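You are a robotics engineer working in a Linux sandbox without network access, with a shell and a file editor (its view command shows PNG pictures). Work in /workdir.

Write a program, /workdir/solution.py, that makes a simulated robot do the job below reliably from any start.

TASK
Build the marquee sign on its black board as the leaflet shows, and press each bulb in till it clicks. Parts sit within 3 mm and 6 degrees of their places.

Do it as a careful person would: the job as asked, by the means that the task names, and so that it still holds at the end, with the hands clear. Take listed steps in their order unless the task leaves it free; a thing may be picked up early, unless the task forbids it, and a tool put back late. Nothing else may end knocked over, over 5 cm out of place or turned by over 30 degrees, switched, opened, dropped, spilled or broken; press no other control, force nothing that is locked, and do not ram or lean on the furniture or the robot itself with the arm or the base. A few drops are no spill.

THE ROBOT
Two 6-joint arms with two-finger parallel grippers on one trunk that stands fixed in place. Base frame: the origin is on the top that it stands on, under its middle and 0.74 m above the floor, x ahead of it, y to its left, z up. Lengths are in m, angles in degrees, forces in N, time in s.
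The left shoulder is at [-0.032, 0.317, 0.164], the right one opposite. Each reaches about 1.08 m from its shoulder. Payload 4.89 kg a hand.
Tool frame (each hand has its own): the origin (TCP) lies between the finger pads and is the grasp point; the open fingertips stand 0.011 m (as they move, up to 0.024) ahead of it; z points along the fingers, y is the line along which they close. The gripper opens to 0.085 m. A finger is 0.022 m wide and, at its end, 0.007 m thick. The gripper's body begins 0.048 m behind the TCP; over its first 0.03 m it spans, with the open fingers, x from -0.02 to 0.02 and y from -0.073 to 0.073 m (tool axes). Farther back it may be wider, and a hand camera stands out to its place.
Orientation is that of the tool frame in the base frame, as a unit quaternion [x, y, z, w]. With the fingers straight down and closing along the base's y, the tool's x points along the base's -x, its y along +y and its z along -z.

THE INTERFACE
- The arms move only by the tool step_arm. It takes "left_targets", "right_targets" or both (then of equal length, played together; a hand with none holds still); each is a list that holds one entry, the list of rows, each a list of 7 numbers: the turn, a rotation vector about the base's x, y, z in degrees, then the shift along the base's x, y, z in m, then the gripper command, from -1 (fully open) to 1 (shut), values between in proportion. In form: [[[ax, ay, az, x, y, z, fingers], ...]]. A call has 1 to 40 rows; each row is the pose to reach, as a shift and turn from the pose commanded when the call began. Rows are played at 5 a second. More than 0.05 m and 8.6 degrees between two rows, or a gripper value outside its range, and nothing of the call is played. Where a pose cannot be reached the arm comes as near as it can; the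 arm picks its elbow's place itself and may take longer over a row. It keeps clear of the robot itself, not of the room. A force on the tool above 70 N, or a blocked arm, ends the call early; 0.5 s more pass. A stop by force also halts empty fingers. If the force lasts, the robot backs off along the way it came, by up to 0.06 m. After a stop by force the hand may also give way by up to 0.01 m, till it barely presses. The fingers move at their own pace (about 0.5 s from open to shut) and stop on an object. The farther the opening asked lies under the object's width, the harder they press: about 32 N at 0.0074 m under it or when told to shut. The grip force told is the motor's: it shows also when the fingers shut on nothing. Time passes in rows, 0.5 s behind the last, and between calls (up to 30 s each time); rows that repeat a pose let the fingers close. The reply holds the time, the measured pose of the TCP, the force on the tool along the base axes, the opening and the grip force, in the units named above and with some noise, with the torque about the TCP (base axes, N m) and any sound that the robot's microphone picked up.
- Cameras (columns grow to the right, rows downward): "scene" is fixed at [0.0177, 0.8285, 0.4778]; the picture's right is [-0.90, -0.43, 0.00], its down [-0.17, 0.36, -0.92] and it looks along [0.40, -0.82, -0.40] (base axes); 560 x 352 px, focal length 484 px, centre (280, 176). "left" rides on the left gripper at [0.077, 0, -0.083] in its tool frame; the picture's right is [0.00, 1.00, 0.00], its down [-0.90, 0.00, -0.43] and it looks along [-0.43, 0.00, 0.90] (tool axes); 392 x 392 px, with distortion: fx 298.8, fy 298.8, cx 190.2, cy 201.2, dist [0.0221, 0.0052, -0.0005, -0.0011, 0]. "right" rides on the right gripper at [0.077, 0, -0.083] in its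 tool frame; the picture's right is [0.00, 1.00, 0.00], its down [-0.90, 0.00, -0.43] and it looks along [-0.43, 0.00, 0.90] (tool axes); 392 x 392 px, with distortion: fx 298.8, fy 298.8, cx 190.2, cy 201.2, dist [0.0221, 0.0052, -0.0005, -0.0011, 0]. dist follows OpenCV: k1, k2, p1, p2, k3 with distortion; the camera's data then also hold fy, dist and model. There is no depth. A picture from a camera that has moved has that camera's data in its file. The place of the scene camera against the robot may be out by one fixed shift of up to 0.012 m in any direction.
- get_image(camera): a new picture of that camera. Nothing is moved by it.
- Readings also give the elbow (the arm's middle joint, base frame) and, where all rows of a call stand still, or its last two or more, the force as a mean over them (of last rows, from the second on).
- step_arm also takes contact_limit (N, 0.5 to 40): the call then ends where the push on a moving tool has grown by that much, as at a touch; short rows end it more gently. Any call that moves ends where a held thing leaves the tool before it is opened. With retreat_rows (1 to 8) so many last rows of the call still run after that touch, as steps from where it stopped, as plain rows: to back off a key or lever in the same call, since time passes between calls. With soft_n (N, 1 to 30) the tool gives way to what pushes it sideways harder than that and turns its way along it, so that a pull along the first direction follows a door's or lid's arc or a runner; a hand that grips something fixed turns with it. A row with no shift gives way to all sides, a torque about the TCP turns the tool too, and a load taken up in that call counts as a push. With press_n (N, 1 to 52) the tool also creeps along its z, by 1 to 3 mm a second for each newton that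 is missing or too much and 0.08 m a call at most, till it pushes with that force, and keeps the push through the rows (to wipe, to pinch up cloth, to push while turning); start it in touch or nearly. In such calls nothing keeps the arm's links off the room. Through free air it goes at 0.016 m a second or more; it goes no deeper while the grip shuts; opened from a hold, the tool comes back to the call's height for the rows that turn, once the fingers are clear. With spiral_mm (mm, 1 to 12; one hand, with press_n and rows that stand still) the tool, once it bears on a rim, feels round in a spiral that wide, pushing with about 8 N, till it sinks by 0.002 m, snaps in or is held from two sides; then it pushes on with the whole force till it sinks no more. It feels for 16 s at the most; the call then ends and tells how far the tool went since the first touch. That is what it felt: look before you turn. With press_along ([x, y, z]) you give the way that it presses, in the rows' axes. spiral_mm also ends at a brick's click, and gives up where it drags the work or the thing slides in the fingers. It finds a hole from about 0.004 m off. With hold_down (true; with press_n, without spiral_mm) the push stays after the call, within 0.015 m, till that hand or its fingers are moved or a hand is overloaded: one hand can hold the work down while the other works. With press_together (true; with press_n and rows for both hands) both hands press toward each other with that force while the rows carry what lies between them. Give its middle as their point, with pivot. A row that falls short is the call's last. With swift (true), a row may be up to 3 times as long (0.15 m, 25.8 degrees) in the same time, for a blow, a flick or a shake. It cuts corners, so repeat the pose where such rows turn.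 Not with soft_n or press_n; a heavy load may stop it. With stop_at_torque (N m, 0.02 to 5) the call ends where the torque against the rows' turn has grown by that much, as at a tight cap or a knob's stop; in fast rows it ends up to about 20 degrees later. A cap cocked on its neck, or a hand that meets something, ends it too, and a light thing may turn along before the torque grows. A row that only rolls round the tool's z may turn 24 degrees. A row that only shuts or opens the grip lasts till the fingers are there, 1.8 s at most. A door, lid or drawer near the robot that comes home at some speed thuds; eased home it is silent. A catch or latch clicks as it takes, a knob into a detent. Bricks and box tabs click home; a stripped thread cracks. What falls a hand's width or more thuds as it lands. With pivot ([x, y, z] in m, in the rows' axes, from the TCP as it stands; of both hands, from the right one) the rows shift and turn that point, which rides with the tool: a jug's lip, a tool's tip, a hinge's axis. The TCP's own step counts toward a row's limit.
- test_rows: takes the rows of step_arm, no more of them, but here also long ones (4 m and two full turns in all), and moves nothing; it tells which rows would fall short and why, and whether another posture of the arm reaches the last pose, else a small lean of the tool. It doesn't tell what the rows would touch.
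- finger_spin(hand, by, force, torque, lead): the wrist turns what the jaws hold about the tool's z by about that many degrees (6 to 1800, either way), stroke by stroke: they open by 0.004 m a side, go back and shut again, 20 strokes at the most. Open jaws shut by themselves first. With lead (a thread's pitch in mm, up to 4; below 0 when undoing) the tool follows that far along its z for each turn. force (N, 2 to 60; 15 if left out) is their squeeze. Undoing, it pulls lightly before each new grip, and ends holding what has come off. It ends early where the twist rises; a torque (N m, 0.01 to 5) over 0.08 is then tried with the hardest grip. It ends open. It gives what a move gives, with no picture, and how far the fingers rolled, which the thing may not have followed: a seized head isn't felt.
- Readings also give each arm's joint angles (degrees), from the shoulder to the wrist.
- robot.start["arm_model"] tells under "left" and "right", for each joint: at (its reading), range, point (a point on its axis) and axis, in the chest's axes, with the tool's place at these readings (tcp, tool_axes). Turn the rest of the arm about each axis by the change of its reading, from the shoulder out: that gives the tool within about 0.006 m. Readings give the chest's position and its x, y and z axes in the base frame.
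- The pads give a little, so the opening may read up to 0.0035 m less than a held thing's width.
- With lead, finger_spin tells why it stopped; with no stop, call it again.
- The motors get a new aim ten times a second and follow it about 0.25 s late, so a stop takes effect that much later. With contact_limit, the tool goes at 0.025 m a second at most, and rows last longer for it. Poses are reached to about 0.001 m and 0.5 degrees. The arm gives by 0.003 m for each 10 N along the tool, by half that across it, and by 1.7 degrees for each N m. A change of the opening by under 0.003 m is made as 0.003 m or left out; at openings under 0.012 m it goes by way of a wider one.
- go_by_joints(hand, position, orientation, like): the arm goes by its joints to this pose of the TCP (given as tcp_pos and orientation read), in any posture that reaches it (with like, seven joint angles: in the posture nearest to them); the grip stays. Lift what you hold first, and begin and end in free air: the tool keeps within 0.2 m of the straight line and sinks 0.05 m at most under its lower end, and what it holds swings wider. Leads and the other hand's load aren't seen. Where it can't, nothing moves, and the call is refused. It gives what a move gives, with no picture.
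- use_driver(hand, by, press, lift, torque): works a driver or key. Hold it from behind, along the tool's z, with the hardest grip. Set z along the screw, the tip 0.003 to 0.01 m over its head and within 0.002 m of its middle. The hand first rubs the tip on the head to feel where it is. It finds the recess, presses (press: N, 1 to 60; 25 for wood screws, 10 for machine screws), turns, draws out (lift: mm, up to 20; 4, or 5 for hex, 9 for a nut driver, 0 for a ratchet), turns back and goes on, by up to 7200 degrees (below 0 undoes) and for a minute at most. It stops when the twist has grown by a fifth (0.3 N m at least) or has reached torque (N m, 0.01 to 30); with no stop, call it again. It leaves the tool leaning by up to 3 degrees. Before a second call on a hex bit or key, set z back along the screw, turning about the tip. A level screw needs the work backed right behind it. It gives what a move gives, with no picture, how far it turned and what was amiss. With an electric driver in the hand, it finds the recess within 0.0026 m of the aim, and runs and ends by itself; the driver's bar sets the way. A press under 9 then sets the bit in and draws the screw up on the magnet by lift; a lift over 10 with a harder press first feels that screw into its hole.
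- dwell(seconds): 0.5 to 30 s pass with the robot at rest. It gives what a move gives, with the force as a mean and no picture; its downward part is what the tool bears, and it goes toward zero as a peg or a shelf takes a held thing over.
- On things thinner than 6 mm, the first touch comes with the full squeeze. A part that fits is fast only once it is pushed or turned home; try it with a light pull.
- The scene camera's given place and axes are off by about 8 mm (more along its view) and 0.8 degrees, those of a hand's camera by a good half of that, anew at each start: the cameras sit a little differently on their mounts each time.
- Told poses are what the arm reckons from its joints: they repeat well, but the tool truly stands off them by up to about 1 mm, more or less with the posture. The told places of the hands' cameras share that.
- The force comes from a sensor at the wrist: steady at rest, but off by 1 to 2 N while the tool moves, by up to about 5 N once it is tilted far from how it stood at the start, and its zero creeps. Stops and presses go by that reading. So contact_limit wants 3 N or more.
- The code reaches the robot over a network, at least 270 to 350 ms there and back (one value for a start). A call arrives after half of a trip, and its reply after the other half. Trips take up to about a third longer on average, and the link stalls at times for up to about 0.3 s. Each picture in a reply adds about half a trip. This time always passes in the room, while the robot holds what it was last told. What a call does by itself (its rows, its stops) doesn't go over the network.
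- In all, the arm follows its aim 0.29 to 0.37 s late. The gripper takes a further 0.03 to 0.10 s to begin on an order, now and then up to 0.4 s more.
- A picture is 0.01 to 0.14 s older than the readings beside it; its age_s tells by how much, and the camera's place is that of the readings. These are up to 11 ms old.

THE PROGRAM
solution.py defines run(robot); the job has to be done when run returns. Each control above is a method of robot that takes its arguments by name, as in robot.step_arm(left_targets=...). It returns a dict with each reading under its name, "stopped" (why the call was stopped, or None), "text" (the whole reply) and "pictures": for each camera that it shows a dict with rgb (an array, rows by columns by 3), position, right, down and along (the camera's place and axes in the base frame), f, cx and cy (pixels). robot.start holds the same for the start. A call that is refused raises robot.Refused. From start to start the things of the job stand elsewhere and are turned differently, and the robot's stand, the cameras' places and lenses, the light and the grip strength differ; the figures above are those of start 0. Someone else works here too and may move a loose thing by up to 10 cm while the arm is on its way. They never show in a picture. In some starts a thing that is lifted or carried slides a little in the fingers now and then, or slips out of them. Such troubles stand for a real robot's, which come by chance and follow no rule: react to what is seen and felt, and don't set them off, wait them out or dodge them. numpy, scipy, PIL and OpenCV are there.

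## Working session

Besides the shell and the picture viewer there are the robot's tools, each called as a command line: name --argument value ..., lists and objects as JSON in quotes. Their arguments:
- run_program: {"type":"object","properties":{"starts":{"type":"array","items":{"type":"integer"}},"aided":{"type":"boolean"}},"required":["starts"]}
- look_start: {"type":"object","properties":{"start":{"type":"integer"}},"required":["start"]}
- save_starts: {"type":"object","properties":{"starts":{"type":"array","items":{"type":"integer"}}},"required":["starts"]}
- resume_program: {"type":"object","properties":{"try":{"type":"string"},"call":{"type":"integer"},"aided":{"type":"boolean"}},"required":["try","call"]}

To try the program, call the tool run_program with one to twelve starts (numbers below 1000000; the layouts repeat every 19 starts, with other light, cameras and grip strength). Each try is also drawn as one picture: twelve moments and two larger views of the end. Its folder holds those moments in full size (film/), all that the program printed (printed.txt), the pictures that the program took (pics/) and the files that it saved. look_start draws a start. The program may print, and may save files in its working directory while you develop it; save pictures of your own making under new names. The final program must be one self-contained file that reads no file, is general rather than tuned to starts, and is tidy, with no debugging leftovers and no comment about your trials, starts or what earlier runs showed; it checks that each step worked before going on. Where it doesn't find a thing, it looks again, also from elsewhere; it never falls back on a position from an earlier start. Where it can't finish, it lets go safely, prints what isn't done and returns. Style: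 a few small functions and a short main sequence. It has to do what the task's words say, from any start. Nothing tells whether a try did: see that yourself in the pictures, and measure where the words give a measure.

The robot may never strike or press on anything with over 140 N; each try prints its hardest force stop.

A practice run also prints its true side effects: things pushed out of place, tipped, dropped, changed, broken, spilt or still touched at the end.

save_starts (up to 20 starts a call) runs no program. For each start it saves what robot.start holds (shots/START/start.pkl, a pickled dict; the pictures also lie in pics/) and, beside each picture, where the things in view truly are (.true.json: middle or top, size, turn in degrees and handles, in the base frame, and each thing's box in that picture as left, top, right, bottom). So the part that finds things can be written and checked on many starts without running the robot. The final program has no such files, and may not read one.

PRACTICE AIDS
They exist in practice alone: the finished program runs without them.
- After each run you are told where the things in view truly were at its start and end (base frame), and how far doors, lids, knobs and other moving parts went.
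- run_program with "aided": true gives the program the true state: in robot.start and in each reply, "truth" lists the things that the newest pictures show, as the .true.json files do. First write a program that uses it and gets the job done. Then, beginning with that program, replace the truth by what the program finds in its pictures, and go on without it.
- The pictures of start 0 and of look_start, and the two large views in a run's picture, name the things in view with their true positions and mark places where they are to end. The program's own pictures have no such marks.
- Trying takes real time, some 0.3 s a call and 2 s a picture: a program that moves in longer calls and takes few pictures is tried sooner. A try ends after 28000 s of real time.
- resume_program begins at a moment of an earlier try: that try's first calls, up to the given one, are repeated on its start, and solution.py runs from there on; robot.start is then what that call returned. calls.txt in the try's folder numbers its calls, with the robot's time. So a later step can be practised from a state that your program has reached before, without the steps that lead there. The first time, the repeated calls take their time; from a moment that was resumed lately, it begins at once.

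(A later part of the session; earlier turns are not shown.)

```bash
                yield self.look_at(np.array([*spot, 0.02]), distance, yaw=0 if near is None else None)
            except Retry:
                continue

    def find(self, part, views=()):
        """Find a part in the views given, else in new ones from more and more places."""
        views = list(views)
        more = self.lookouts(0.42, None if part.pose is None else part.pose[:3, 3])
        pose = recognise(part, views) if views else None
        while pose is None:
            views.append(next(more, None))
            if views[-1] is None:
                raise GiveUp(f"the {part.name} is not to be found")
            pose = recognise(part, views[-1:])
            pose = recognise(part, views) if pose is None and len(views) > 1 else pose
        part.pose = pose

    def level(self, point):
        """The height of what a bulb would lie on there."""
        def on(part):
            return part.patches[0].distance(put(inverse(part.pose), point[None]))[0] < 0
        return max([0.0] + [part.pose[2, 3] for part in (self.board, self.rack, *self.letters) if on(part)])

    def spot_bulbs(self, view):
        """Bring the list of bulbs up to date with what a view shows."""
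        seen = standing_bulbs(view, self.rack.pose)
        upright = [bulb.pose for bulb in seen] + [self.seat(post) for post in self.filled]
        collars = view.project(np.array([pose[:3, 3] - 0.015 * UP for pose in upright] + [10 * UP]))
        for pixel in collar_spots(view):
            point = view.on_level(pixel, PLATE + 0.011)
            if norm(collars - pixel).min() / view.focal[0] * norm(point - view.pose[:3, 3]) > 0.016:
                share, bulb = lying_bulb(view, view.on_level(pixel, self.level(point) + 0.011))
                if share > 0.55 and all(norm(bulb.pose[:3, 3] - b.pose[:3, 3]) > 0.018 for b in seen):
                    seen.append(bulb)
        for old in self.bulbs:
            same = [bulb for bulb in seen if norm(bulb.pose[:3, 3] - old.pose[:3, 3]) < 0.018]
            for bulb in same:
                bulb.tries = old.tries
            _, share, count = fit(old, old.pose, [view], reaches=(3, 2))
            if not same and (count < 45 or share > 0.35):
                seen.append(old)
        self.bulbs = seen


def calibrate(bench, arm):
    """Find how a hand's camera really sits on its mount, from views of the board from several sides."""
    board, facing = bench.board, np.degrees(np.arctan2(*(bench.board.pose[:2, 3] - arm.base[:2])[::-1]))
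    sightings = []
    for turn, lean, distance in ((0, 0, 0.33), (80, 20, 0.25), (0, 38, 0.24), (-80, 20, 0.25), (-40, 5, 0.3)):
        view = bench.look_at(board.pose[:3, 3], distance, [arm], lean, facing + turn)
        pose = recognise(board, [view], play=np.array([0.01, 0.01, 0.01, 0.02, 0.02, 0.05]))
        if pose is not None:
            sightings = [s for s in sightings if close_to(pose, s[1], 0.035, 4)] + [(view, pose)]
        if len(sightings) == 4:
            break
    if len(sightings) < 3:
        raise Retry("the board did not show well enough")
    start = offset([*sightings[-1][1][:2, 3], PLATE, 0, 0, np.arctan2(*sightings[-1][1][1::-1, 0])])

    def misses(x):
        posts = put(start @ offset([*x[6:8], 0, 0, 0, x[8]]), POSTS)
        return np.concatenate([x[:6] / 0.02] + [(view.project(posts, view.told @ offset(x[:6]))
                               - view.project(put(pose, POSTS)))[view.shows(posts)].ravel()
                               for view, pose in sightings])

    best = least_squares(misses, np.zeros(9), x_scale=0.01, loss="soft_l1", f_scale=0.5)
    if np.std(best.fun) > 1.0:
        raise Retry("the views of the board disagree")
    arm.mount, board.pose = offset(best.x[:6]), start @ offset([*best.x[6:8], 0, 0, 0, best.x[8]])
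    return [view for view, _ in sightings]


def survey(bench):
    """Find the leaflet and the board, set both cameras right, then find the letters, the rack and the bulbs."""
    for arm in bench.arms:
        arm.go(raised(arm.pose, 0.37 - arm.pose[2, 3]))
    views = [view for _, view in zip(range(3), bench.lookouts(0.46))]
    for part in (bench.board, bench.leaflet):
        bench.find(part, views)
    for arm in (bench.active, bench.other(bench.active)):
        attempt(lambda: calibrate(bench, arm), 3, lambda: bench.find(bench.board))
    for part in (bench.leaflet, bench.rack, *bench.letters):
        bench.find(part, views)
    for view in views:
        bench.spot_bulbs(view)


def attempt(step, times, recover):
    """Do a step, and after a failure recover and do it again."""
    for _ in range(times):
        try:
            return step()
        except Retry as trouble:
            print("Trying again:", trouble)
            last = trouble
            recover()
    raise GiveUp(str(last))


E
cat > parts/e_test.py <<'E'
def run(robot):
    bench = Bench(robot)
    survey(bench)
    for x in (-0.09,0.09):
        for y in (-0.08,0.08):
            bench.spot_bulbs(bench.look_at(put(bench.rack.pose,np.array([[x,y,0]]))[0],0.28))
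    for l in bench.letters:
        v=bench.look_at(l.pose[:3,3],0.2)
    report(bench)
E
cat > parts/z_dev.py <<'E'


# ---- development wrapper
import pickle, time, traceback
class _Rec:
    def __init__(s, robot):
        s._r=robot; s.start=robot.start; s.Refused=robot.Refused; s.log=[]; s.truth={}
    def __getattr__(s, name):
        def f(**kw):
            rep=getattr(s._r,name)(**kw); s.log.append((name,kw,rep)); return rep
        return f
def report(bench):
    np.set_printoptions(precision=4,suppress=True,linewidth=160)
    for a in bench.arms: print(a.side,'mount',a.mount[:3,3],Rotation.from_matrix(a.mount[:3,:3]).as_rotvec(degrees=True))
    print('bulbs',len(bench.bulbs))
_run=run
def run(robot):
    r=_Rec(robot); t=time.process_time()
    try: _run(r)
    except Exception: traceback.print_exc(); print(traceback.format_exc()[-600:])
    finally:
        pickle.dump((r.start,r.log),open('log.pkl','wb')); print('cpu',round(time.process_time()-t),'calls',len(r.log),'pics',sum(l[0]=='get_image' for l in r.log))
E
cat parts/a_geom.py parts/b_vision.py parts/c_arm.py parts/d_bench.py > lib.py; cat lib.py parts/e_test.py parts/z_dev.py > solution.py
cat > tmp/t1.py <<'E'
import sys,pickle,time; sys.path.insert(0,'.')
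from lib import *
np.set_printoptions(precision=4,suppress=True,linewidth=160)
class R: pass
r=R(); r.start=pickle.load(open('shots/11/start.pkl','rb'))
t=time.time(); b=Bench(r); print('init',time.time()-t)
for a in b.arms:
    print(np.degrees(a.joints), r.start[a.side+'_joint angles']); print(np.abs(a.posture(a.joints[None])[0][0]-a.pose).max())
    print(b.rests(a)[:,:3,3])
V=pickle.load(open('runs/003_start11/views.pkl','rb')); x=np.load('tmp/cal11.npy')
def view(i):
    side,p=list(V[i]['pictures'].items())[0]; a=b.arms[side=='right']; a.mount=offset(x[:6] if side=='left' else x[6:12])
    T=np.eye(4); T[:3]=np.array([p[k] for k in ("right","down","along","position")]).T
    a.pose=T@frame(yaw=-90)@inverse(CAMERA); return View(p,a,NOTHING)
def show(n,p): print(n,None if p is None else (p[:3,3],Rotation.from_matrix(p[:3,:3]).as_euler('ZYX',degrees=True)))
for part,i in ((b.board,0),(b.board,6),(b.leaflet,0),(b.letters[0],11),(b.letters[0],12),(b.letters[2],13),(b.letters[2],14),(b.rack,15)):
    t=time.time(); v=view(i); l=locate(part,[v]); print([round(s,2) for s,_ in l],time.time()-t, [fit(part,p,[v])[1:] for _,p in l] if part.details else '')
    part.pose=recognise(part,[v]); show(part.name,part.pose)
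b.letters[1].pose=frame(0.221,0.348,0.03)
for i in (15,19,20,21,22):
    t=time.time(); b.bulbs=[]; b.spot_bulbs(view(i)); print(i,time.time()-t)
    for u in b.bulbs: print('  ',u.upright,u.pose[:3,3]-0.0087*u.pose[:3,2],np.degrees(np.arctan2(u.pose[1,2],u.pose[0,2])).round(),fit(u,u.pose,[view(i)],reaches=(2,))[1:])
E
python3 tmp/t1.py
```

```text
init 3.1515636444091797
[28.5279 20.8306 67.4766 90.      0.     28.6425] [28.5, 20.8, 0.0, 67.4, 88.3, 90.0, 28.6]
8.781864124784988e-14
[[ 0.5086  0.4814  0.3291]
 [ 0.3338  0.7807  0.3291]
 [ 0.4925  0.286   0.3291]
 [-0.0015  0.8687  0.3291]
 [-0.3008  0.6939  0.3291]]
[-21.9249 -21.1291 110.3915  90.0428   0.1063 -21.9249] [-21.9, -21.2, 0.0, 110.4, 89.2, 90.0, -21.9]
9.264811140496931e-14
[[ 0.5086 -0.4814  0.3291]
 [ 0.3338 -0.7807  0.3291]
 [ 0.4925 -0.286   0.3291]
 [-0.0015 -0.8687  0.3291]
 [-0.3008 -0.6939  0.3291]]
[0.69, 0.69] 2.827437162399292 [(np.float64(0.566925046124035), 621), (np.float64(0.9420289855072463), 621)]
board (array([0.3499, 0.0201, 0.017 ]), array([-89.9712,   0.0003,   0.0025]))
[0.51, 0.51] 2.6091790199279785 [(np.float64(0.39392822482731366), 555), (np.float64(0.35555122359326025), 561)]
board None
[0.38, 0.18] 5.61437463760376 
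leaflet None
[0.82, 0.68] 3.124354362487793 [(np.float64(0.8302752293577982), 218), (np.float64(0.3028591498198015), 218)]
orange (array([0.4261, 0.2749, 0.0282]), array([-90.9077,   0.5442,  -0.0495]))
[0.78, 0.69] 3.1649179458618164 [(np.float64(0.8486238532110092), 218), (np.float64(0.3486238532110092), 218)]
orange (array([0.4264, 0.275 , 0.0284]), array([-90.8711,   0.2181,   0.0963]))
[0.88, 0.88] 2.336026668548584 [(np.float64(0.9685863874345549), 191), (np.float64(0.9738219895287958), 191)]
green (array([0.4015, 0.4271, 0.0277]), array([41.2775, -0.6085,  0.0746]))
[0.79, 0.79] 2.609811782836914 [(np.float64(0.9790575916230366), 191), (np.float64(0.9790575916230366), 191)]
green (array([0.4018, 0.4279, 0.028 ]), array([41.2199,  0.0368,  0.0028]))
[0.9, 0.9] 2.518066883087158 [(np.float64(0.7130446875098202), 329), (np.float64(0.7062587173668915), 329)]
rack (array([ 0.3505, -0.2841,  0.0187]), array([ 0.0496, -0.0002, -0.0003]))Traceback (most recent call last):
    m, n = a.shape[-2:]
    ^^^^
ValueError: not enough values to unpack (expected 2, got 0)

During handling of the above exception, another exception occurred:

Traceback (most recent call last):
  File "/workdir/tmp/t1.py", line 21, in <module>
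    t=time.time(); b.bulbs=[]; b.spot_bulbs(view(i)); print(i,time.time()-t)
                               ~~~~~~~~~~~~^^^^^^^^^
  File "/workdir/lib.py", line 729, in spot_bulbs
    share, bulb = lying_bulb(view, view.on_level(pixel, self.level(point) + 0.011))
                                                        ~~~~~~~~~~^^^^^^^
  File "/workdir/lib.py", line 719, in level
    return max([0.0] + [part.pose[2, 3] for part in (self.board, self.rack, *self.letters) if on(part)])
                                                                                              ~~^^^^^^
  File "/workdir/lib.py", line 718, in on
    return part.patches[0].distance(put(inverse(part.pose), point[None]))[0] < 0
                                        ~~~~~~~^^^^^^^^^^^
numpy.linalg.LinAlgError: 0-dimensional array given. Array must be at least two-dimensional
```

```bash
cd /workdir && ls -la . parts tmp runs && cat parts/a_geom.py parts/b_vision.py
```

```text
.:
total 116
drwxr-xr-x  8 agent agent  4096 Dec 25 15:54 .
drwxr-xr-x 22 root  root   4096 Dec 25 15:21 ..
-rw-r--r--  1 agent agent 40323 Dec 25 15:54 lib.py
drwxr-xr-x  2 agent agent  4096 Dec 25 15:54 parts
drwxr-xr-x  2 agent agent  4096 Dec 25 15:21 pics
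drwxr-xr-x  5 agent agent  4096 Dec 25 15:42 runs
drwxr-xr-x 21 agent agent  4096 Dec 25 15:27 shots
-rw-r--r--  1 agent agent 41544 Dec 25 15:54 solution.py
drwxr-xr-x  3 agent agent  4096 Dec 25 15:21 start0
drwxr-xr-x  2 agent agent  4096 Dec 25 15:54 tmp

parts:
total 64
drwxr-xr-x 2 agent agent  4096 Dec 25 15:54 .
drwxr-xr-x 8 agent agent  4096 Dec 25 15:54 ..
-rw-r--r-- 1 agent agent 10308 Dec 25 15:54 a_geom.py
-rw-r--r-- 1 agent agent 10309 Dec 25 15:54 b_vision.py
-rw-r--r-- 1 agent agent  8334 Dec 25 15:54 c_arm.py
-rw-r--r-- 1 agent agent 11372 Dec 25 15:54 d_bench.py
-rw-r--r-- 1 agent agent   299 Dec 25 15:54 e_test.py
-rw-r--r-- 1 agent agent   922 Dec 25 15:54 z_dev.py

runs:
total 20
drwxr-xr-x 5 agent agent 4096 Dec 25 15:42 .
drwxr-xr-x 8 agent agent 4096 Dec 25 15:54 ..
drwxr-xr-x 4 agent agent 4096 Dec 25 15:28 002_start3
drwxr-xr-x 4 agent agent 4096 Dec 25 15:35 003_start11
drwxr-xr-x 4 agent agent 4096 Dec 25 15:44 004_start11

tmp:
total 7660
drwxr-xr-x 2 agent agent    4096 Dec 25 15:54 .
drwxr-xr-x 8 agent agent    4096 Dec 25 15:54 ..
-rw-r--r-- 1 agent agent     424 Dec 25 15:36 cal11.npy
-rw-r--r-- 1 agent agent    1513 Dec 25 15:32 lib0.py
-rw-r--r-- 1 agent agent 3046428 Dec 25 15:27 m0.png
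-rw-r--r-- 1 agent agent 2855945 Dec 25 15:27 m10.png
-rw-r--r-- 1 agent agent    1249 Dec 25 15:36 m2.py
-rw-r--r-- 1 agent agent    2298 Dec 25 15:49 m3.py
-rw-r--r-- 1 agent agent    3736 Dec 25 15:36 meas.py
-rw-r--r-- 1 agent agent    1206 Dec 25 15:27 mont.py
-rw-r--r-- 1 agent agent     491 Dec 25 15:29 mv.py
-rw-r--r-- 1 agent agent    1597 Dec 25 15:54 t1.py
-rw-r--r-- 1 agent agent  908861 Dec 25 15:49 v.png
-rw-r--r-- 1 agent agent  985645 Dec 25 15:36 v1.png
"""Build the marquee sign: the three letters onto the board's posts, then a bulb into each post.

Lengths are in metres, poses are 4 x 4 matrices in the base frame.
"""
import cv2
import numpy as np
from scipy.optimize import least_squares
from scipy.spatial.transform import Rotation


class Retry(Exception):
    """A step did not work; what it needs has to be looked at again."""


class GiveUp(Exception):
    """The job cannot be finished."""


# ---------------------------------------------------------------- poses

def frame(x=0.0, y=0.0, z=0.0, yaw=0.0, pitch=0.0):
    """The pose at x, y, z, turned about z and then about its own y (degrees)."""
    pose = np.eye(4)
    pose[:3, :3] = Rotation.from_euler("ZY", [yaw, pitch], degrees=True).as_matrix()
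    pose[:3, 3] = x, y, z
    return pose


def offset(step):
    """The pose made of a shift and a rotation vector (radians)."""
    pose = frame(*step[:3])
    pose[:3, :3] = Rotation.from_rotvec(step[3:]).as_matrix()
    return pose


def put(pose, points):
    """Points of a pose's (or of several poses') own frame in the outer frame."""
    return points @ np.swapaxes(pose[..., :3, :3], -1, -2) + pose[..., None, :3, 3]


def raised(pose, height):
    return frame(z=height) @ pose


def between(start, goal):
    """The shift and the rotation vector (degrees) from one pose to another, in base axes."""
    turn = Rotation.from_matrix(goal[:3, :3] @ start[:3, :3].T)
    return goal[:3, 3] - start[:3, 3], turn.as_rotvec(degrees=True)


def close_to(one, other, metres, degrees):
    shift, turn = between(one, other)
    return norm(shift) < metres and norm(turn) < degrees


def line(start, goal, metres=0.04, degrees=7.0):
    """Poses in small steps on the straight way to the goal."""
    shift, turn = between(start, goal)
    count = 1 + int(max(norm(shift) / metres, norm(turn) / degrees))
    poses = np.array([offset([0, 0, 0, *np.radians(turn) * (k + 1) / count]) @ start for k in range(count)])
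    poses[:, :3, 3] = start[:3, 3] + np.outer(np.arange(1, count + 1) / count, shift)
    return poses


def norm(vectors):
    return np.linalg.norm(vectors, axis=-1)


def unit(vectors):
    return vectors / (norm(vectors)[..., None] + 1e-12)


inverse = np.linalg.inv
UP = np.array([0.0, 0.0, 1.0])
DOWN = frame(pitch=180)


# ---------------------------------------------------------------- the parts

# Weights of red, green and blue that bring a colour out, and the share of the brightness it then has.
COLOURS = {
    "orange": ((1.0, -1.25, 0.0), 0.3),
    "purple": ((0.0, -1.0, 1.0), 0.45),
    "green": ((-0.556, 1.0, -0.444), 0.35),
    "wood": ((1.0, 0.0, -1.0), 0.25),
    "brass": ((0.0, 0.69, -1.0), 0.2),
    "white": ((0.33, 0.33, 0.33), None),
    "black": ((-0.33, -0.33, -0.33), None),
    "any": ((0.0, 0.0, 0.0), None),
}


class Shape:
    """A flat patch of one colour, made of rounded boxes (x, y, half length, half width, radius)."""

    def __init__(self, colour, solids, cuts=(), z=0.0, spacing=0.004):
        self.colour, self.solids, self.cuts = colour, solids, cuts
        self.half = np.max([(abs(x) + hx, abs(y) + hy) for x, y, hx, hy, _ in solids], axis=0)
        self.edges = self.trace(z, spacing)

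    def distance(self, points):
        """How far points lie outside the patch; negative inside."""
        def box(x, y, half_x, half_y, radius):
            out = np.abs(points[..., :2] - (x, y)) - (half_x - radius, half_y - radius)
            return norm(np.maximum(out, 0)) + np.minimum(out.max(-1), 0) - radius
        return np.max([np.min([box(*b) for b in self.solids], axis=0), *(-box(*b) for b in self.cuts)], axis=0)

    def trace(self, z, spacing, pixel=0.00025):
        """The outline as short segments that have the patch on their left."""
        xs, ys = (np.arange(-half - 0.001, half + 0.001, pixel) for half in self.half)
        inside = self.distance(np.dstack(np.meshgrid(xs, ys))) < pixel / 2
        edges = []
        for loop in cv2.findContours(inside.astype(np.uint8), cv2.RETR_LIST, cv2.CHAIN_APPROX_NONE)[0]:
            loop = np.c_[xs[loop[::-1, 0, 0]], ys[loop[::-1, 0, 1]], np.full(len(loop), z)]
            picks = np.linspace(0, len(loop), max(16, int(len(loop) * pixel / spacing)), endpoint=False)
            edges.append(loop[(picks.astype(int)[:, None] + (-3, 3)) % len(loop)])
        return np.concatenate(edges)


def disc(x, y, radius):
    return x, y, radius, radius, radius


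PLATE = 0.018           # thickness of the board, the bulbs' rack and the letters
POST = 0.019            # height of the posts over the board
GLOBE = 0.0128          # radius of a bulb's globe
COLLAR = 0.0183         # from the globe's middle to the collar's underside
STEM = 0.030            # from the globe's middle to the stem's tip
LYING = 82              # tilt of a bulb that lies on its side

# The letters in the leaflet's order, with their places along the board, their holes and outlines.
PLACES = {"orange": -0.11, "purple": 0.0, "green": 0.11}
B_HOLES = [(-0.0335, 0.047), (-0.0335, -0.047), (0.0335, 0.027), (0.0335, -0.027)]
O_HOLES = [(-0.0335, 0.0), (0.0, 0.0485), (0.0, -0.0485), (0.0335, 0.0)]
HOLES = {"orange": B_HOLES, "purple": O_HOLES, "green": O_HOLES}
B_OUTLINE = ([(-0.01375, 0, 0.03375, 0.0625, 0)] + [(0, y, 0.0475, 0.0375, 0.033) for y in (-0.025, 0.025)],
             [(0, y, 0.020, 0.0135, 0.0105) for y in (-0.0253, 0.0253)] + [disc(*h, 0.0087) for h in B_HOLES])
O_OUTLINE = ([(0, 0, 0.0475, 0.0625, 0.044)],
             [(0, 0, 0.020, 0.0345, 0.019)] + [disc(*h, 0.0087) for h in O_HOLES])
POSTS = np.array([(PLACES[name] + x, y, POST) for name in PLACES for x, y in HOLES[name]])
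RACK_HOLES = np.array([(x, y, 0.0) for x in (-0.087, -0.029, 0.029, 0.087) for y in (-0.058, 0.0, 0.058)])


class Part:
    """A flat part. Its frame lies in the middle of its top; it is searched for at the given height."""

    def __init__(self, name, height, patches, details=None, tips=False):
        self.name, self.height, self.patches = name, height, patches
        self.details = patches if details is None else details
        self.play = np.array([0.01, 0.01, 0.01, 0.2, 0.2, 0.1] if tips else [0.01, 0.01, 5e-4, 1e-3, 1e-3, 0.1])
        self.pose = None

    def edges(self, eye):
        return [(shape.edges, shape.colour) for shape in self.details]

    def blocks(self):
        """The part as an obstacle: (pose of the top, half length, half width, radius) of each solid."""
        return [(self.pose @ frame(x, y), hx, hy, 0.0) for x, y, hx, hy, _ in self.patches[0].solids]


def make_letter(colour):
    outline = B_OUTLINE if HOLES[colour] is B_HOLES else O_OUTLINE
    return Part(colour, 0.03, [Shape(colour, *outline)], tips=True)


def make_board():
    slab = Shape("black", [(0, 0, 0.175, 0.085, 0.005)], spacing=0.012)
    border = Shape("white", [(0, 0, 0.1708, 0.0808, 0)], [(0, 0, 0.1692, 0.0792, 0)], spacing=0.008)
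    posts = Shape("white", [disc(x, y, 0.0067) for x, y, _ in POSTS],
                  [disc(x, y, 0.0042) for x, y, _ in POSTS], z=POST)
    return Part("board", PLATE, [slab], [border, posts])


def make_rack():
    slab = Shape("wood", [(0, 0, 0.1195, 0.0895, 0.006)], spacing=0.006)
    holes = Shape("black", [disc(x, y, 0.0043) for x, y, _ in RACK_HOLES])
    return Part("rack", PLATE, [slab], [slab, holes])


class Leaflet(Part):
    """The leaflet on its stand, known by the coloured letters in its two last pictures."""

    def __init__(self):
        pictures = {"orange": ((0.034, 0.036), (0.027, -0.097)), "purple": ((0.031, 0.0), (0.027, -0.1365)),
                    "green": ((0.027, -0.035), (0.027, -0.176))}
        patches = [Shape(colour, [(x, y, 0.013, 0.017, 0.008) for x, y in at]) for colour, at in pictures.items()]
        super().__init__("leaflet", 0.041, patches, [])

    def blocks(self):
        sheet = self.pose @ frame(z=-self.height, pitch=-55) @ frame(x=0.16)
        return [(sheet, 0.165, 0.21, 0.012)]


class Bulb:
    """A bulb. Its frame lies in the globe's middle, with z away from the stem."""
    name = "bulb"

    def __init__(self, pose):
        self.pose, self.tries = pose, 0
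        self.upright = pose[2, 2] > 0.8
        # A lying bulb's own x points down: it shifts along y and z and turns about x.
        self.play = np.array([0.004, 0.004, 0.001, 0.01, 0.01, 1e-4] if self.upright
                             else [0.001, 0.006, 0.006, 0.3, 0.01, 1e-4])

    def edges(self, eye):
        """The outlines of globe, collar and stem that show from the eye's place."""
        sight = unit(eye)
        side = unit(np.cross(UP, sight + (1e-6, 0, 0)))
        front = np.cross(side, UP)

        def arc(centre, radius, second, first_angle, last_angle, count):
            angles = np.radians(np.linspace(first_angle, last_angle, count)[:, None, None] + [[-0.5], [0.5]]
                                * np.sign([last_angle - first_angle]))
            return centre + radius * (np.cos(angles) * side + np.sin(angles) * second)

        def flanks(radius, top, bottom):
            heights = np.linspace(top, bottom, 5)[:, None, None] + [[-1e-4], [1e-4]]
            right = heights * UP + radius * side
            return np.concatenate([right, (right - 2 * radius * side)[:, ::-1]])

        def unhidden(edges):
            point, way = edges[:, 0], unit(eye - edges[:, 0])
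            ahead = np.maximum(-(point * way).sum(1, keepdims=True), 0)
            return edges[norm(point + ahead * way) > GLOBE - 3e-4]

        shrink = GLOBE / norm(eye)
        limb = arc(sight * GLOBE * shrink, GLOBE * np.sqrt(1 - shrink ** 2), np.cross(sight, side), 0, 351, 40)
        collar = np.concatenate([arc(-COLLAR * UP, 0.0094, front * np.sign(eye[2] + COLLAR), 155, 25, 12),
                                 arc(-0.0106 * UP, 0.0073, front, 35, 145, 8), flanks(0.0094, -0.0143, -0.0175)])
        edges = [(limb[limb[:, 0, 2] > -0.009], "any"), (unhidden(collar), "brass")]
        if abs(sight[2]) < 0.5 and not self.upright:
            edges.append((flanks(0.0037, -0.0225, -0.0265), "any"))
        return edges

    def blocks(self):
        balls = ((0.0, GLOBE), (0.016, 0.0098), (0.023, 0.004), (0.027, 0.004))
        return [(frame(*self.pose[:3, 3] - along * self.pose[:3, 2]), 0, 0, radius) for along, radius in balls]


# ---------------------------------------------------------------- seeing

class View:
    """One picture of a hand's camera, with the robot's own parts masked out."""

    def __init__(self, picture, arm, robot_balls):
        self.arm, self.tool = arm, arm.pose
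        self.told = np.eye(4)
        self.told[:3] = np.array([picture[key] for key in ("right", "down", "along", "position")]).T
        self.focal = np.array([picture["f"], picture.get("fy", picture["f"])])
        self.centre = np.array([picture["cx"], picture["cy"]])
        self.distortion = np.array(picture.get("dist", np.zeros(5)))
        rgb = cv2.GaussianBlur(picture["rgb"].astype(np.float32), (0, 0), 0.6)
        if arm.cast is None:
            arm.cast = colour_cast(rgb)
        self.rgb = rgb / arm.cast
        self.light = np.percentile(self.rgb.mean(2), 80)
        self.clear = self.mask(arm.gap, robot_balls)

    @property
    def pose(self):
        return self.told @ self.arm.mount

    def project(self, points, pose=None):
        """The pixels of points; far outside the picture for those behind or beside the camera."""
        pose = self.pose if pose is None else pose
        local = (points - pose[:3, 3]) @ pose[:3, :3]
        x, y = np.moveaxis(np.clip(local[..., :2] / np.maximum(local[..., 2:], 1e-6), -2, 2), -1, 0)
        k1, k2, p1, p2, k3 = self.distortion
        r2 = x * x + y * y
        gain = 1 + r2 * (k1 + r2 * (k2 + r2 * k3))
        return self.centre + self.focal * np.stack([x * gain + 2 * p1 * x * y + p2 * (r2 + 2 * x * x),
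                                                    y * gain + p1 * (r2 + 2 * y * y) + 2 * p2 * x * y], -1)

    def on_level(self, pixel, height):
        """The point at that height which shows at the pixel."""
        matrix = np.array([[self.focal[0], 0, self.centre[0]], [0, self.focal[1], self.centre[1]], [0, 0, 1]])
        ray = self.pose[:3, :3] @ [*cv2.undistortPoints(np.array([[pixel]]), matrix, self.distortion)[0, 0], 1]
        return self.pose[:3, 3] + ray * (height - self.pose[2, 3]) / ray[2]

    def mask(self, gap, robot_balls):
        clear = np.ones(self.rgb.shape[:2], np.float32)
        for finger in self.project(put(self.tool, finger_rings(gap))).round().astype(np.int32):
            for rings in zip(finger, finger[1:]):
                cv2.fillConvexPoly(clear, cv2.convexHull(np.concatenate(rings)), 0)
        depths = (robot_balls[:, :3] - self.pose[:3, 3]) @ self.pose[:3, 2]
        for (u, v), radius, depth in zip(self.project(robot_balls[:, :3]), robot_balls[:, 3], depths):
            if depth > 2 * radius:
                cv2.circle(clear, (int(u), int(v)), int(1.15 * self.focal[0] * radius / depth), 0, -1)
        return cv2.erode(clear, np.ones((7, 7)), borderType=cv2.BORDER_CONSTANT, borderValue=0)

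    def shows(self, points):
        return sample(self.clear, self.project(points)) > 0.99

    def tint(self, colour):
        """For each pixel, from -1 to 1, whether it has that colour."""
        brightness = self.rgb.mean(2)
        if colour == "black":
            return np.clip((0.45 - brightness / self.light) / 0.1, -1, 1)
        weights, share = COLOURS[colour]
        return np.clip((self.rgb @ np.float32(weights) / (brightness + 0.05 * self.light) - share) / 0.1, -1, 1)


def sample(image, pixels):
    flat = pixels.reshape(-1, pixels.shape[-2], 2).astype(np.float32)
    return cv2.remap(image, flat, None, cv2.INTER_LINEAR).reshape(pixels.shape[:-1] + image.shape[2:])


def colour_cast(rgb):
    """The camera's tint of what is grey."""
    pixels = rgb[rgb.mean(2) > np.median(rgb)]
    shares = pixels / pixels.mean(1, keepdims=True)
    greyness = np.ptp(shares, axis=1)
    return np.median(shares[greyness < max(0.25, np.percentile(greyness, 30))], axis=0)


def match_edges(view, thing, pose, reach):
    """Search across each edge of a thing for the edge in the picture, up to reach pixels away.

    Gives the edges' middles (in the thing's frame), their normals and the pixels found, and how plain each is.
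    """
    outlines = thing.edges((inverse(pose) @ view.pose)[:3, 3])
    edges = np.concatenate([edges for edges, _ in outlines])
    weights = np.concatenate([np.tile(COLOURS[colour][0], (len(edges), 1)) for edges, colour in outlines])
    ends = view.project(put(pose, edges))
    middles, normals = ends.mean(1), unit(ends[:, 1] - ends[:, 0])[:, ::-1] * (-1, 1)
    steps = np.arange(-reach - 1, reach + 1.1, 0.5)
    profiles = sample(view.rgb, middles[:, None] + steps[:, None] * normals[:, None])
    drops, steps = profiles[:, :-2] - profiles[:, 2:], steps[1:-1]
    slopes = np.where(weights.any(1)[:, None], np.einsum("nsc,nc->ns", drops, weights), norm(drops) / 1.7)
    peaks = (slopes[:, 1:-1] >= slopes[:, :-2]) & (slopes[:, 1:-1] > slopes[:, 2:])
    best = 1 + np.argmax(peaks * slopes[:, 1:-1] * np.exp(-0.5 * (steps[1:-1] / reach) ** 2), axis=1)
    before, top, after = (slopes[np.arange(len(best)), best + k] for k in (-1, 0, 1))
    found = steps[best] + 0.25 * np.clip((after - before) / np.maximum(2 * top - before - after, 1e-6), -1, 1)
    contrast = peaks.any(1) * top / (profiles.mean((1, 2)) + 0.25 * view.light)
    shown = sample(view.clear, middles) > 0.99
    plain = np.clip((contrast - 0.015) / 0.03, 0, 1)
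    return edges.mean(1)[shown], normals[shown], (middles + found[:, None] * normals)[shown], plain[shown]


def fit(thing, start, views, play=None, reaches=(8, 5, 3, 2, 2)):
    """Move a thing from a rough pose until its edges lie on those in the views.

    The play is how far off the rough pose may be along and about the thing's own axes.
    Gives the pose, the share of the edges in view that fit, and their number.
    """
    play, state = thing.play if play is None else play, np.zeros(6)
    for reach in reaches:
        matches = [match_edges(view, thing, start @ offset(state * play), reach) for view in views]
        plain = np.concatenate([match[3] for match in matches])

        def misses(trial):
            pose = start @ offset(trial * play)
            return np.concatenate([((view.project(put(pose, points)) - pixels) * normals).sum(1)
                                   for view, (points, normals, pixels, _) in zip(views, matches)])

        slopes = np.array([misses(state + 0.01 * axis) - misses(state) for axis in np.eye(6)]).T / 0.01
        for _ in range(4):
            miss = misses(state)
            weighted = slopes.T * plain / (1 + (miss / (0.25 * reach)) ** 2) / (0.4 * reach) ** 2
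            state = state - np.linalg.solve(weighted @ slopes + np.eye(6), weighted @ miss + state)
    fitting = plain * (np.abs(misses(state)) < 0.9)
    return start @ offset(state * play), fitting.sum() / max(len(plain), 1), len(plain)


def locate(part, views, pixel=0.0025, band=0.015):
    """Where a part's patches best match the views as seen from above: (score, pose) for two opposite turns."""
    xs, ys = np.arange(-0.15, 0.95, pixel), np.arange(-0.9, 0.9, pixel)
    table = np.dstack([*np.meshgrid(xs, ys), np.full((len(ys), len(xs)), part.height)])
    pixels = [view.project(table) for view in views]
    seen = [sample(view.clear, at) for view, at in zip(views, pixels)]
    maps = [sum(sample(view.tint(shape.colour), at) * clear for view, at, clear in zip(views, pixels, seen))
            / np.maximum(sum(seen), 1) for shape in part.patches]
    size = int((max(norm(shape.half) for shape in part.patches) + band) / pixel)
    square = np.dstack(np.meshgrid(*[np.arange(-size, size + 1) * pixel] * 2))
    distances = [shape.distance(square) for shape in part.patches]
    inner = [(-band < d) & (d < 0) for d in distances]
    outer = [(0 < d) & (d < band) for d in distances]
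    stencils = [np.float32(i / i.sum() - o / o.sum()) / (2 * len(maps)) for i, o in zip(inner, outer)]
    peaks = []
    for yaw in range(0, 360, 3):
        turn = cv2.getRotationMatrix2D((size, size), -yaw, 1)
        score = sum(cv2.filter2D(np.float32(tint), -1, cv2.warpAffine(stencil, turn, stencil.shape),
                                 borderType=cv2.BORDER_CONSTANT) for tint, stencil in zip(maps, stencils))
        _, top, _, (column, row) = cv2.minMaxLoc(score)
        peaks.append((top, frame(xs[column], ys[row], part.height, yaw)))
    best = max(peaks, key=lambda peak: peak[0])
    return best, max((peak for peak in peaks if peak[1][:2, 0] @ best[1][:2, 0] < 0), key=lambda peak: peak[0])


def recognise(part, views, play=None):
    """A part's pose from views that may show it anywhere, or None."""
    rough = [pose for score, pose in locate(part, views) if score > 0.4]
    if not rough or not part.details:
        return rough[0] if rough else None
    pose, share, count = max((fit(part, pose, views, play) for pose in rough), key=lambda result: result[1])
    return pose if share > 0.4 and count > 60 else None


def standing_bulbs(view, rack):
    """The bulbs that stand in the rack's holes."""
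    wood, bulbs = view.tint("wood"), []
    for x, y, _ in RACK_HOLES:
        bulb = Bulb(rack @ frame(x, y, COLLAR))
        spots = put(bulb.pose, 0.008 * np.array([(1, 0, 0), (-1, 0, 0), (0, 1, 0), (0, -1, 0), (0, 0, 0)]))
        if view.shows(spots).all() and sample(wood, view.project(spots)).mean() < -0.2:
            pose, share, _ = fit(bulb, bulb.pose, [view], reaches=(4, 2, 2))
            if share > 0.5:
                bulbs.append(Bulb(pose))
    return bulbs


def collar_spots(view):
    """The pixels at the middles of brass patches."""
    red, green, _ = np.moveaxis(view.rgb, -1, 0)
    brass = (view.tint("brass") > 0) & (green > 0.6 * red) & (green < 0.97 * red) & (view.clear > 0)
    _, _, stats, middles = cv2.connectedComponentsWithStats(brass.astype(np.uint8))
    return middles[1:][stats[1:, cv2.CC_STAT_AREA] >= 8]


def lying_bulb(view, collar):
    """The lying bulb that best fits a collar at that point: its share of fitting edges and the bulb."""
    bulbs = [Bulb(frame(*collar, yaw, LYING) @ frame(z=0.015)) for yaw in range(0, 360, 20)]
    bulbs.sort(key=lambda bulb: -fit(bulb, bulb.pose, [view], reaches=(3,))[1])
    pose, share, count = max((fit(bulb, bulb.pose, [view], reaches=(4, 3, 2, 2)) for bulb in bulbs[:3]),
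                             key=lambda result: result[1])
    return share * min(count / 50, 1), Bulb(pose)
```

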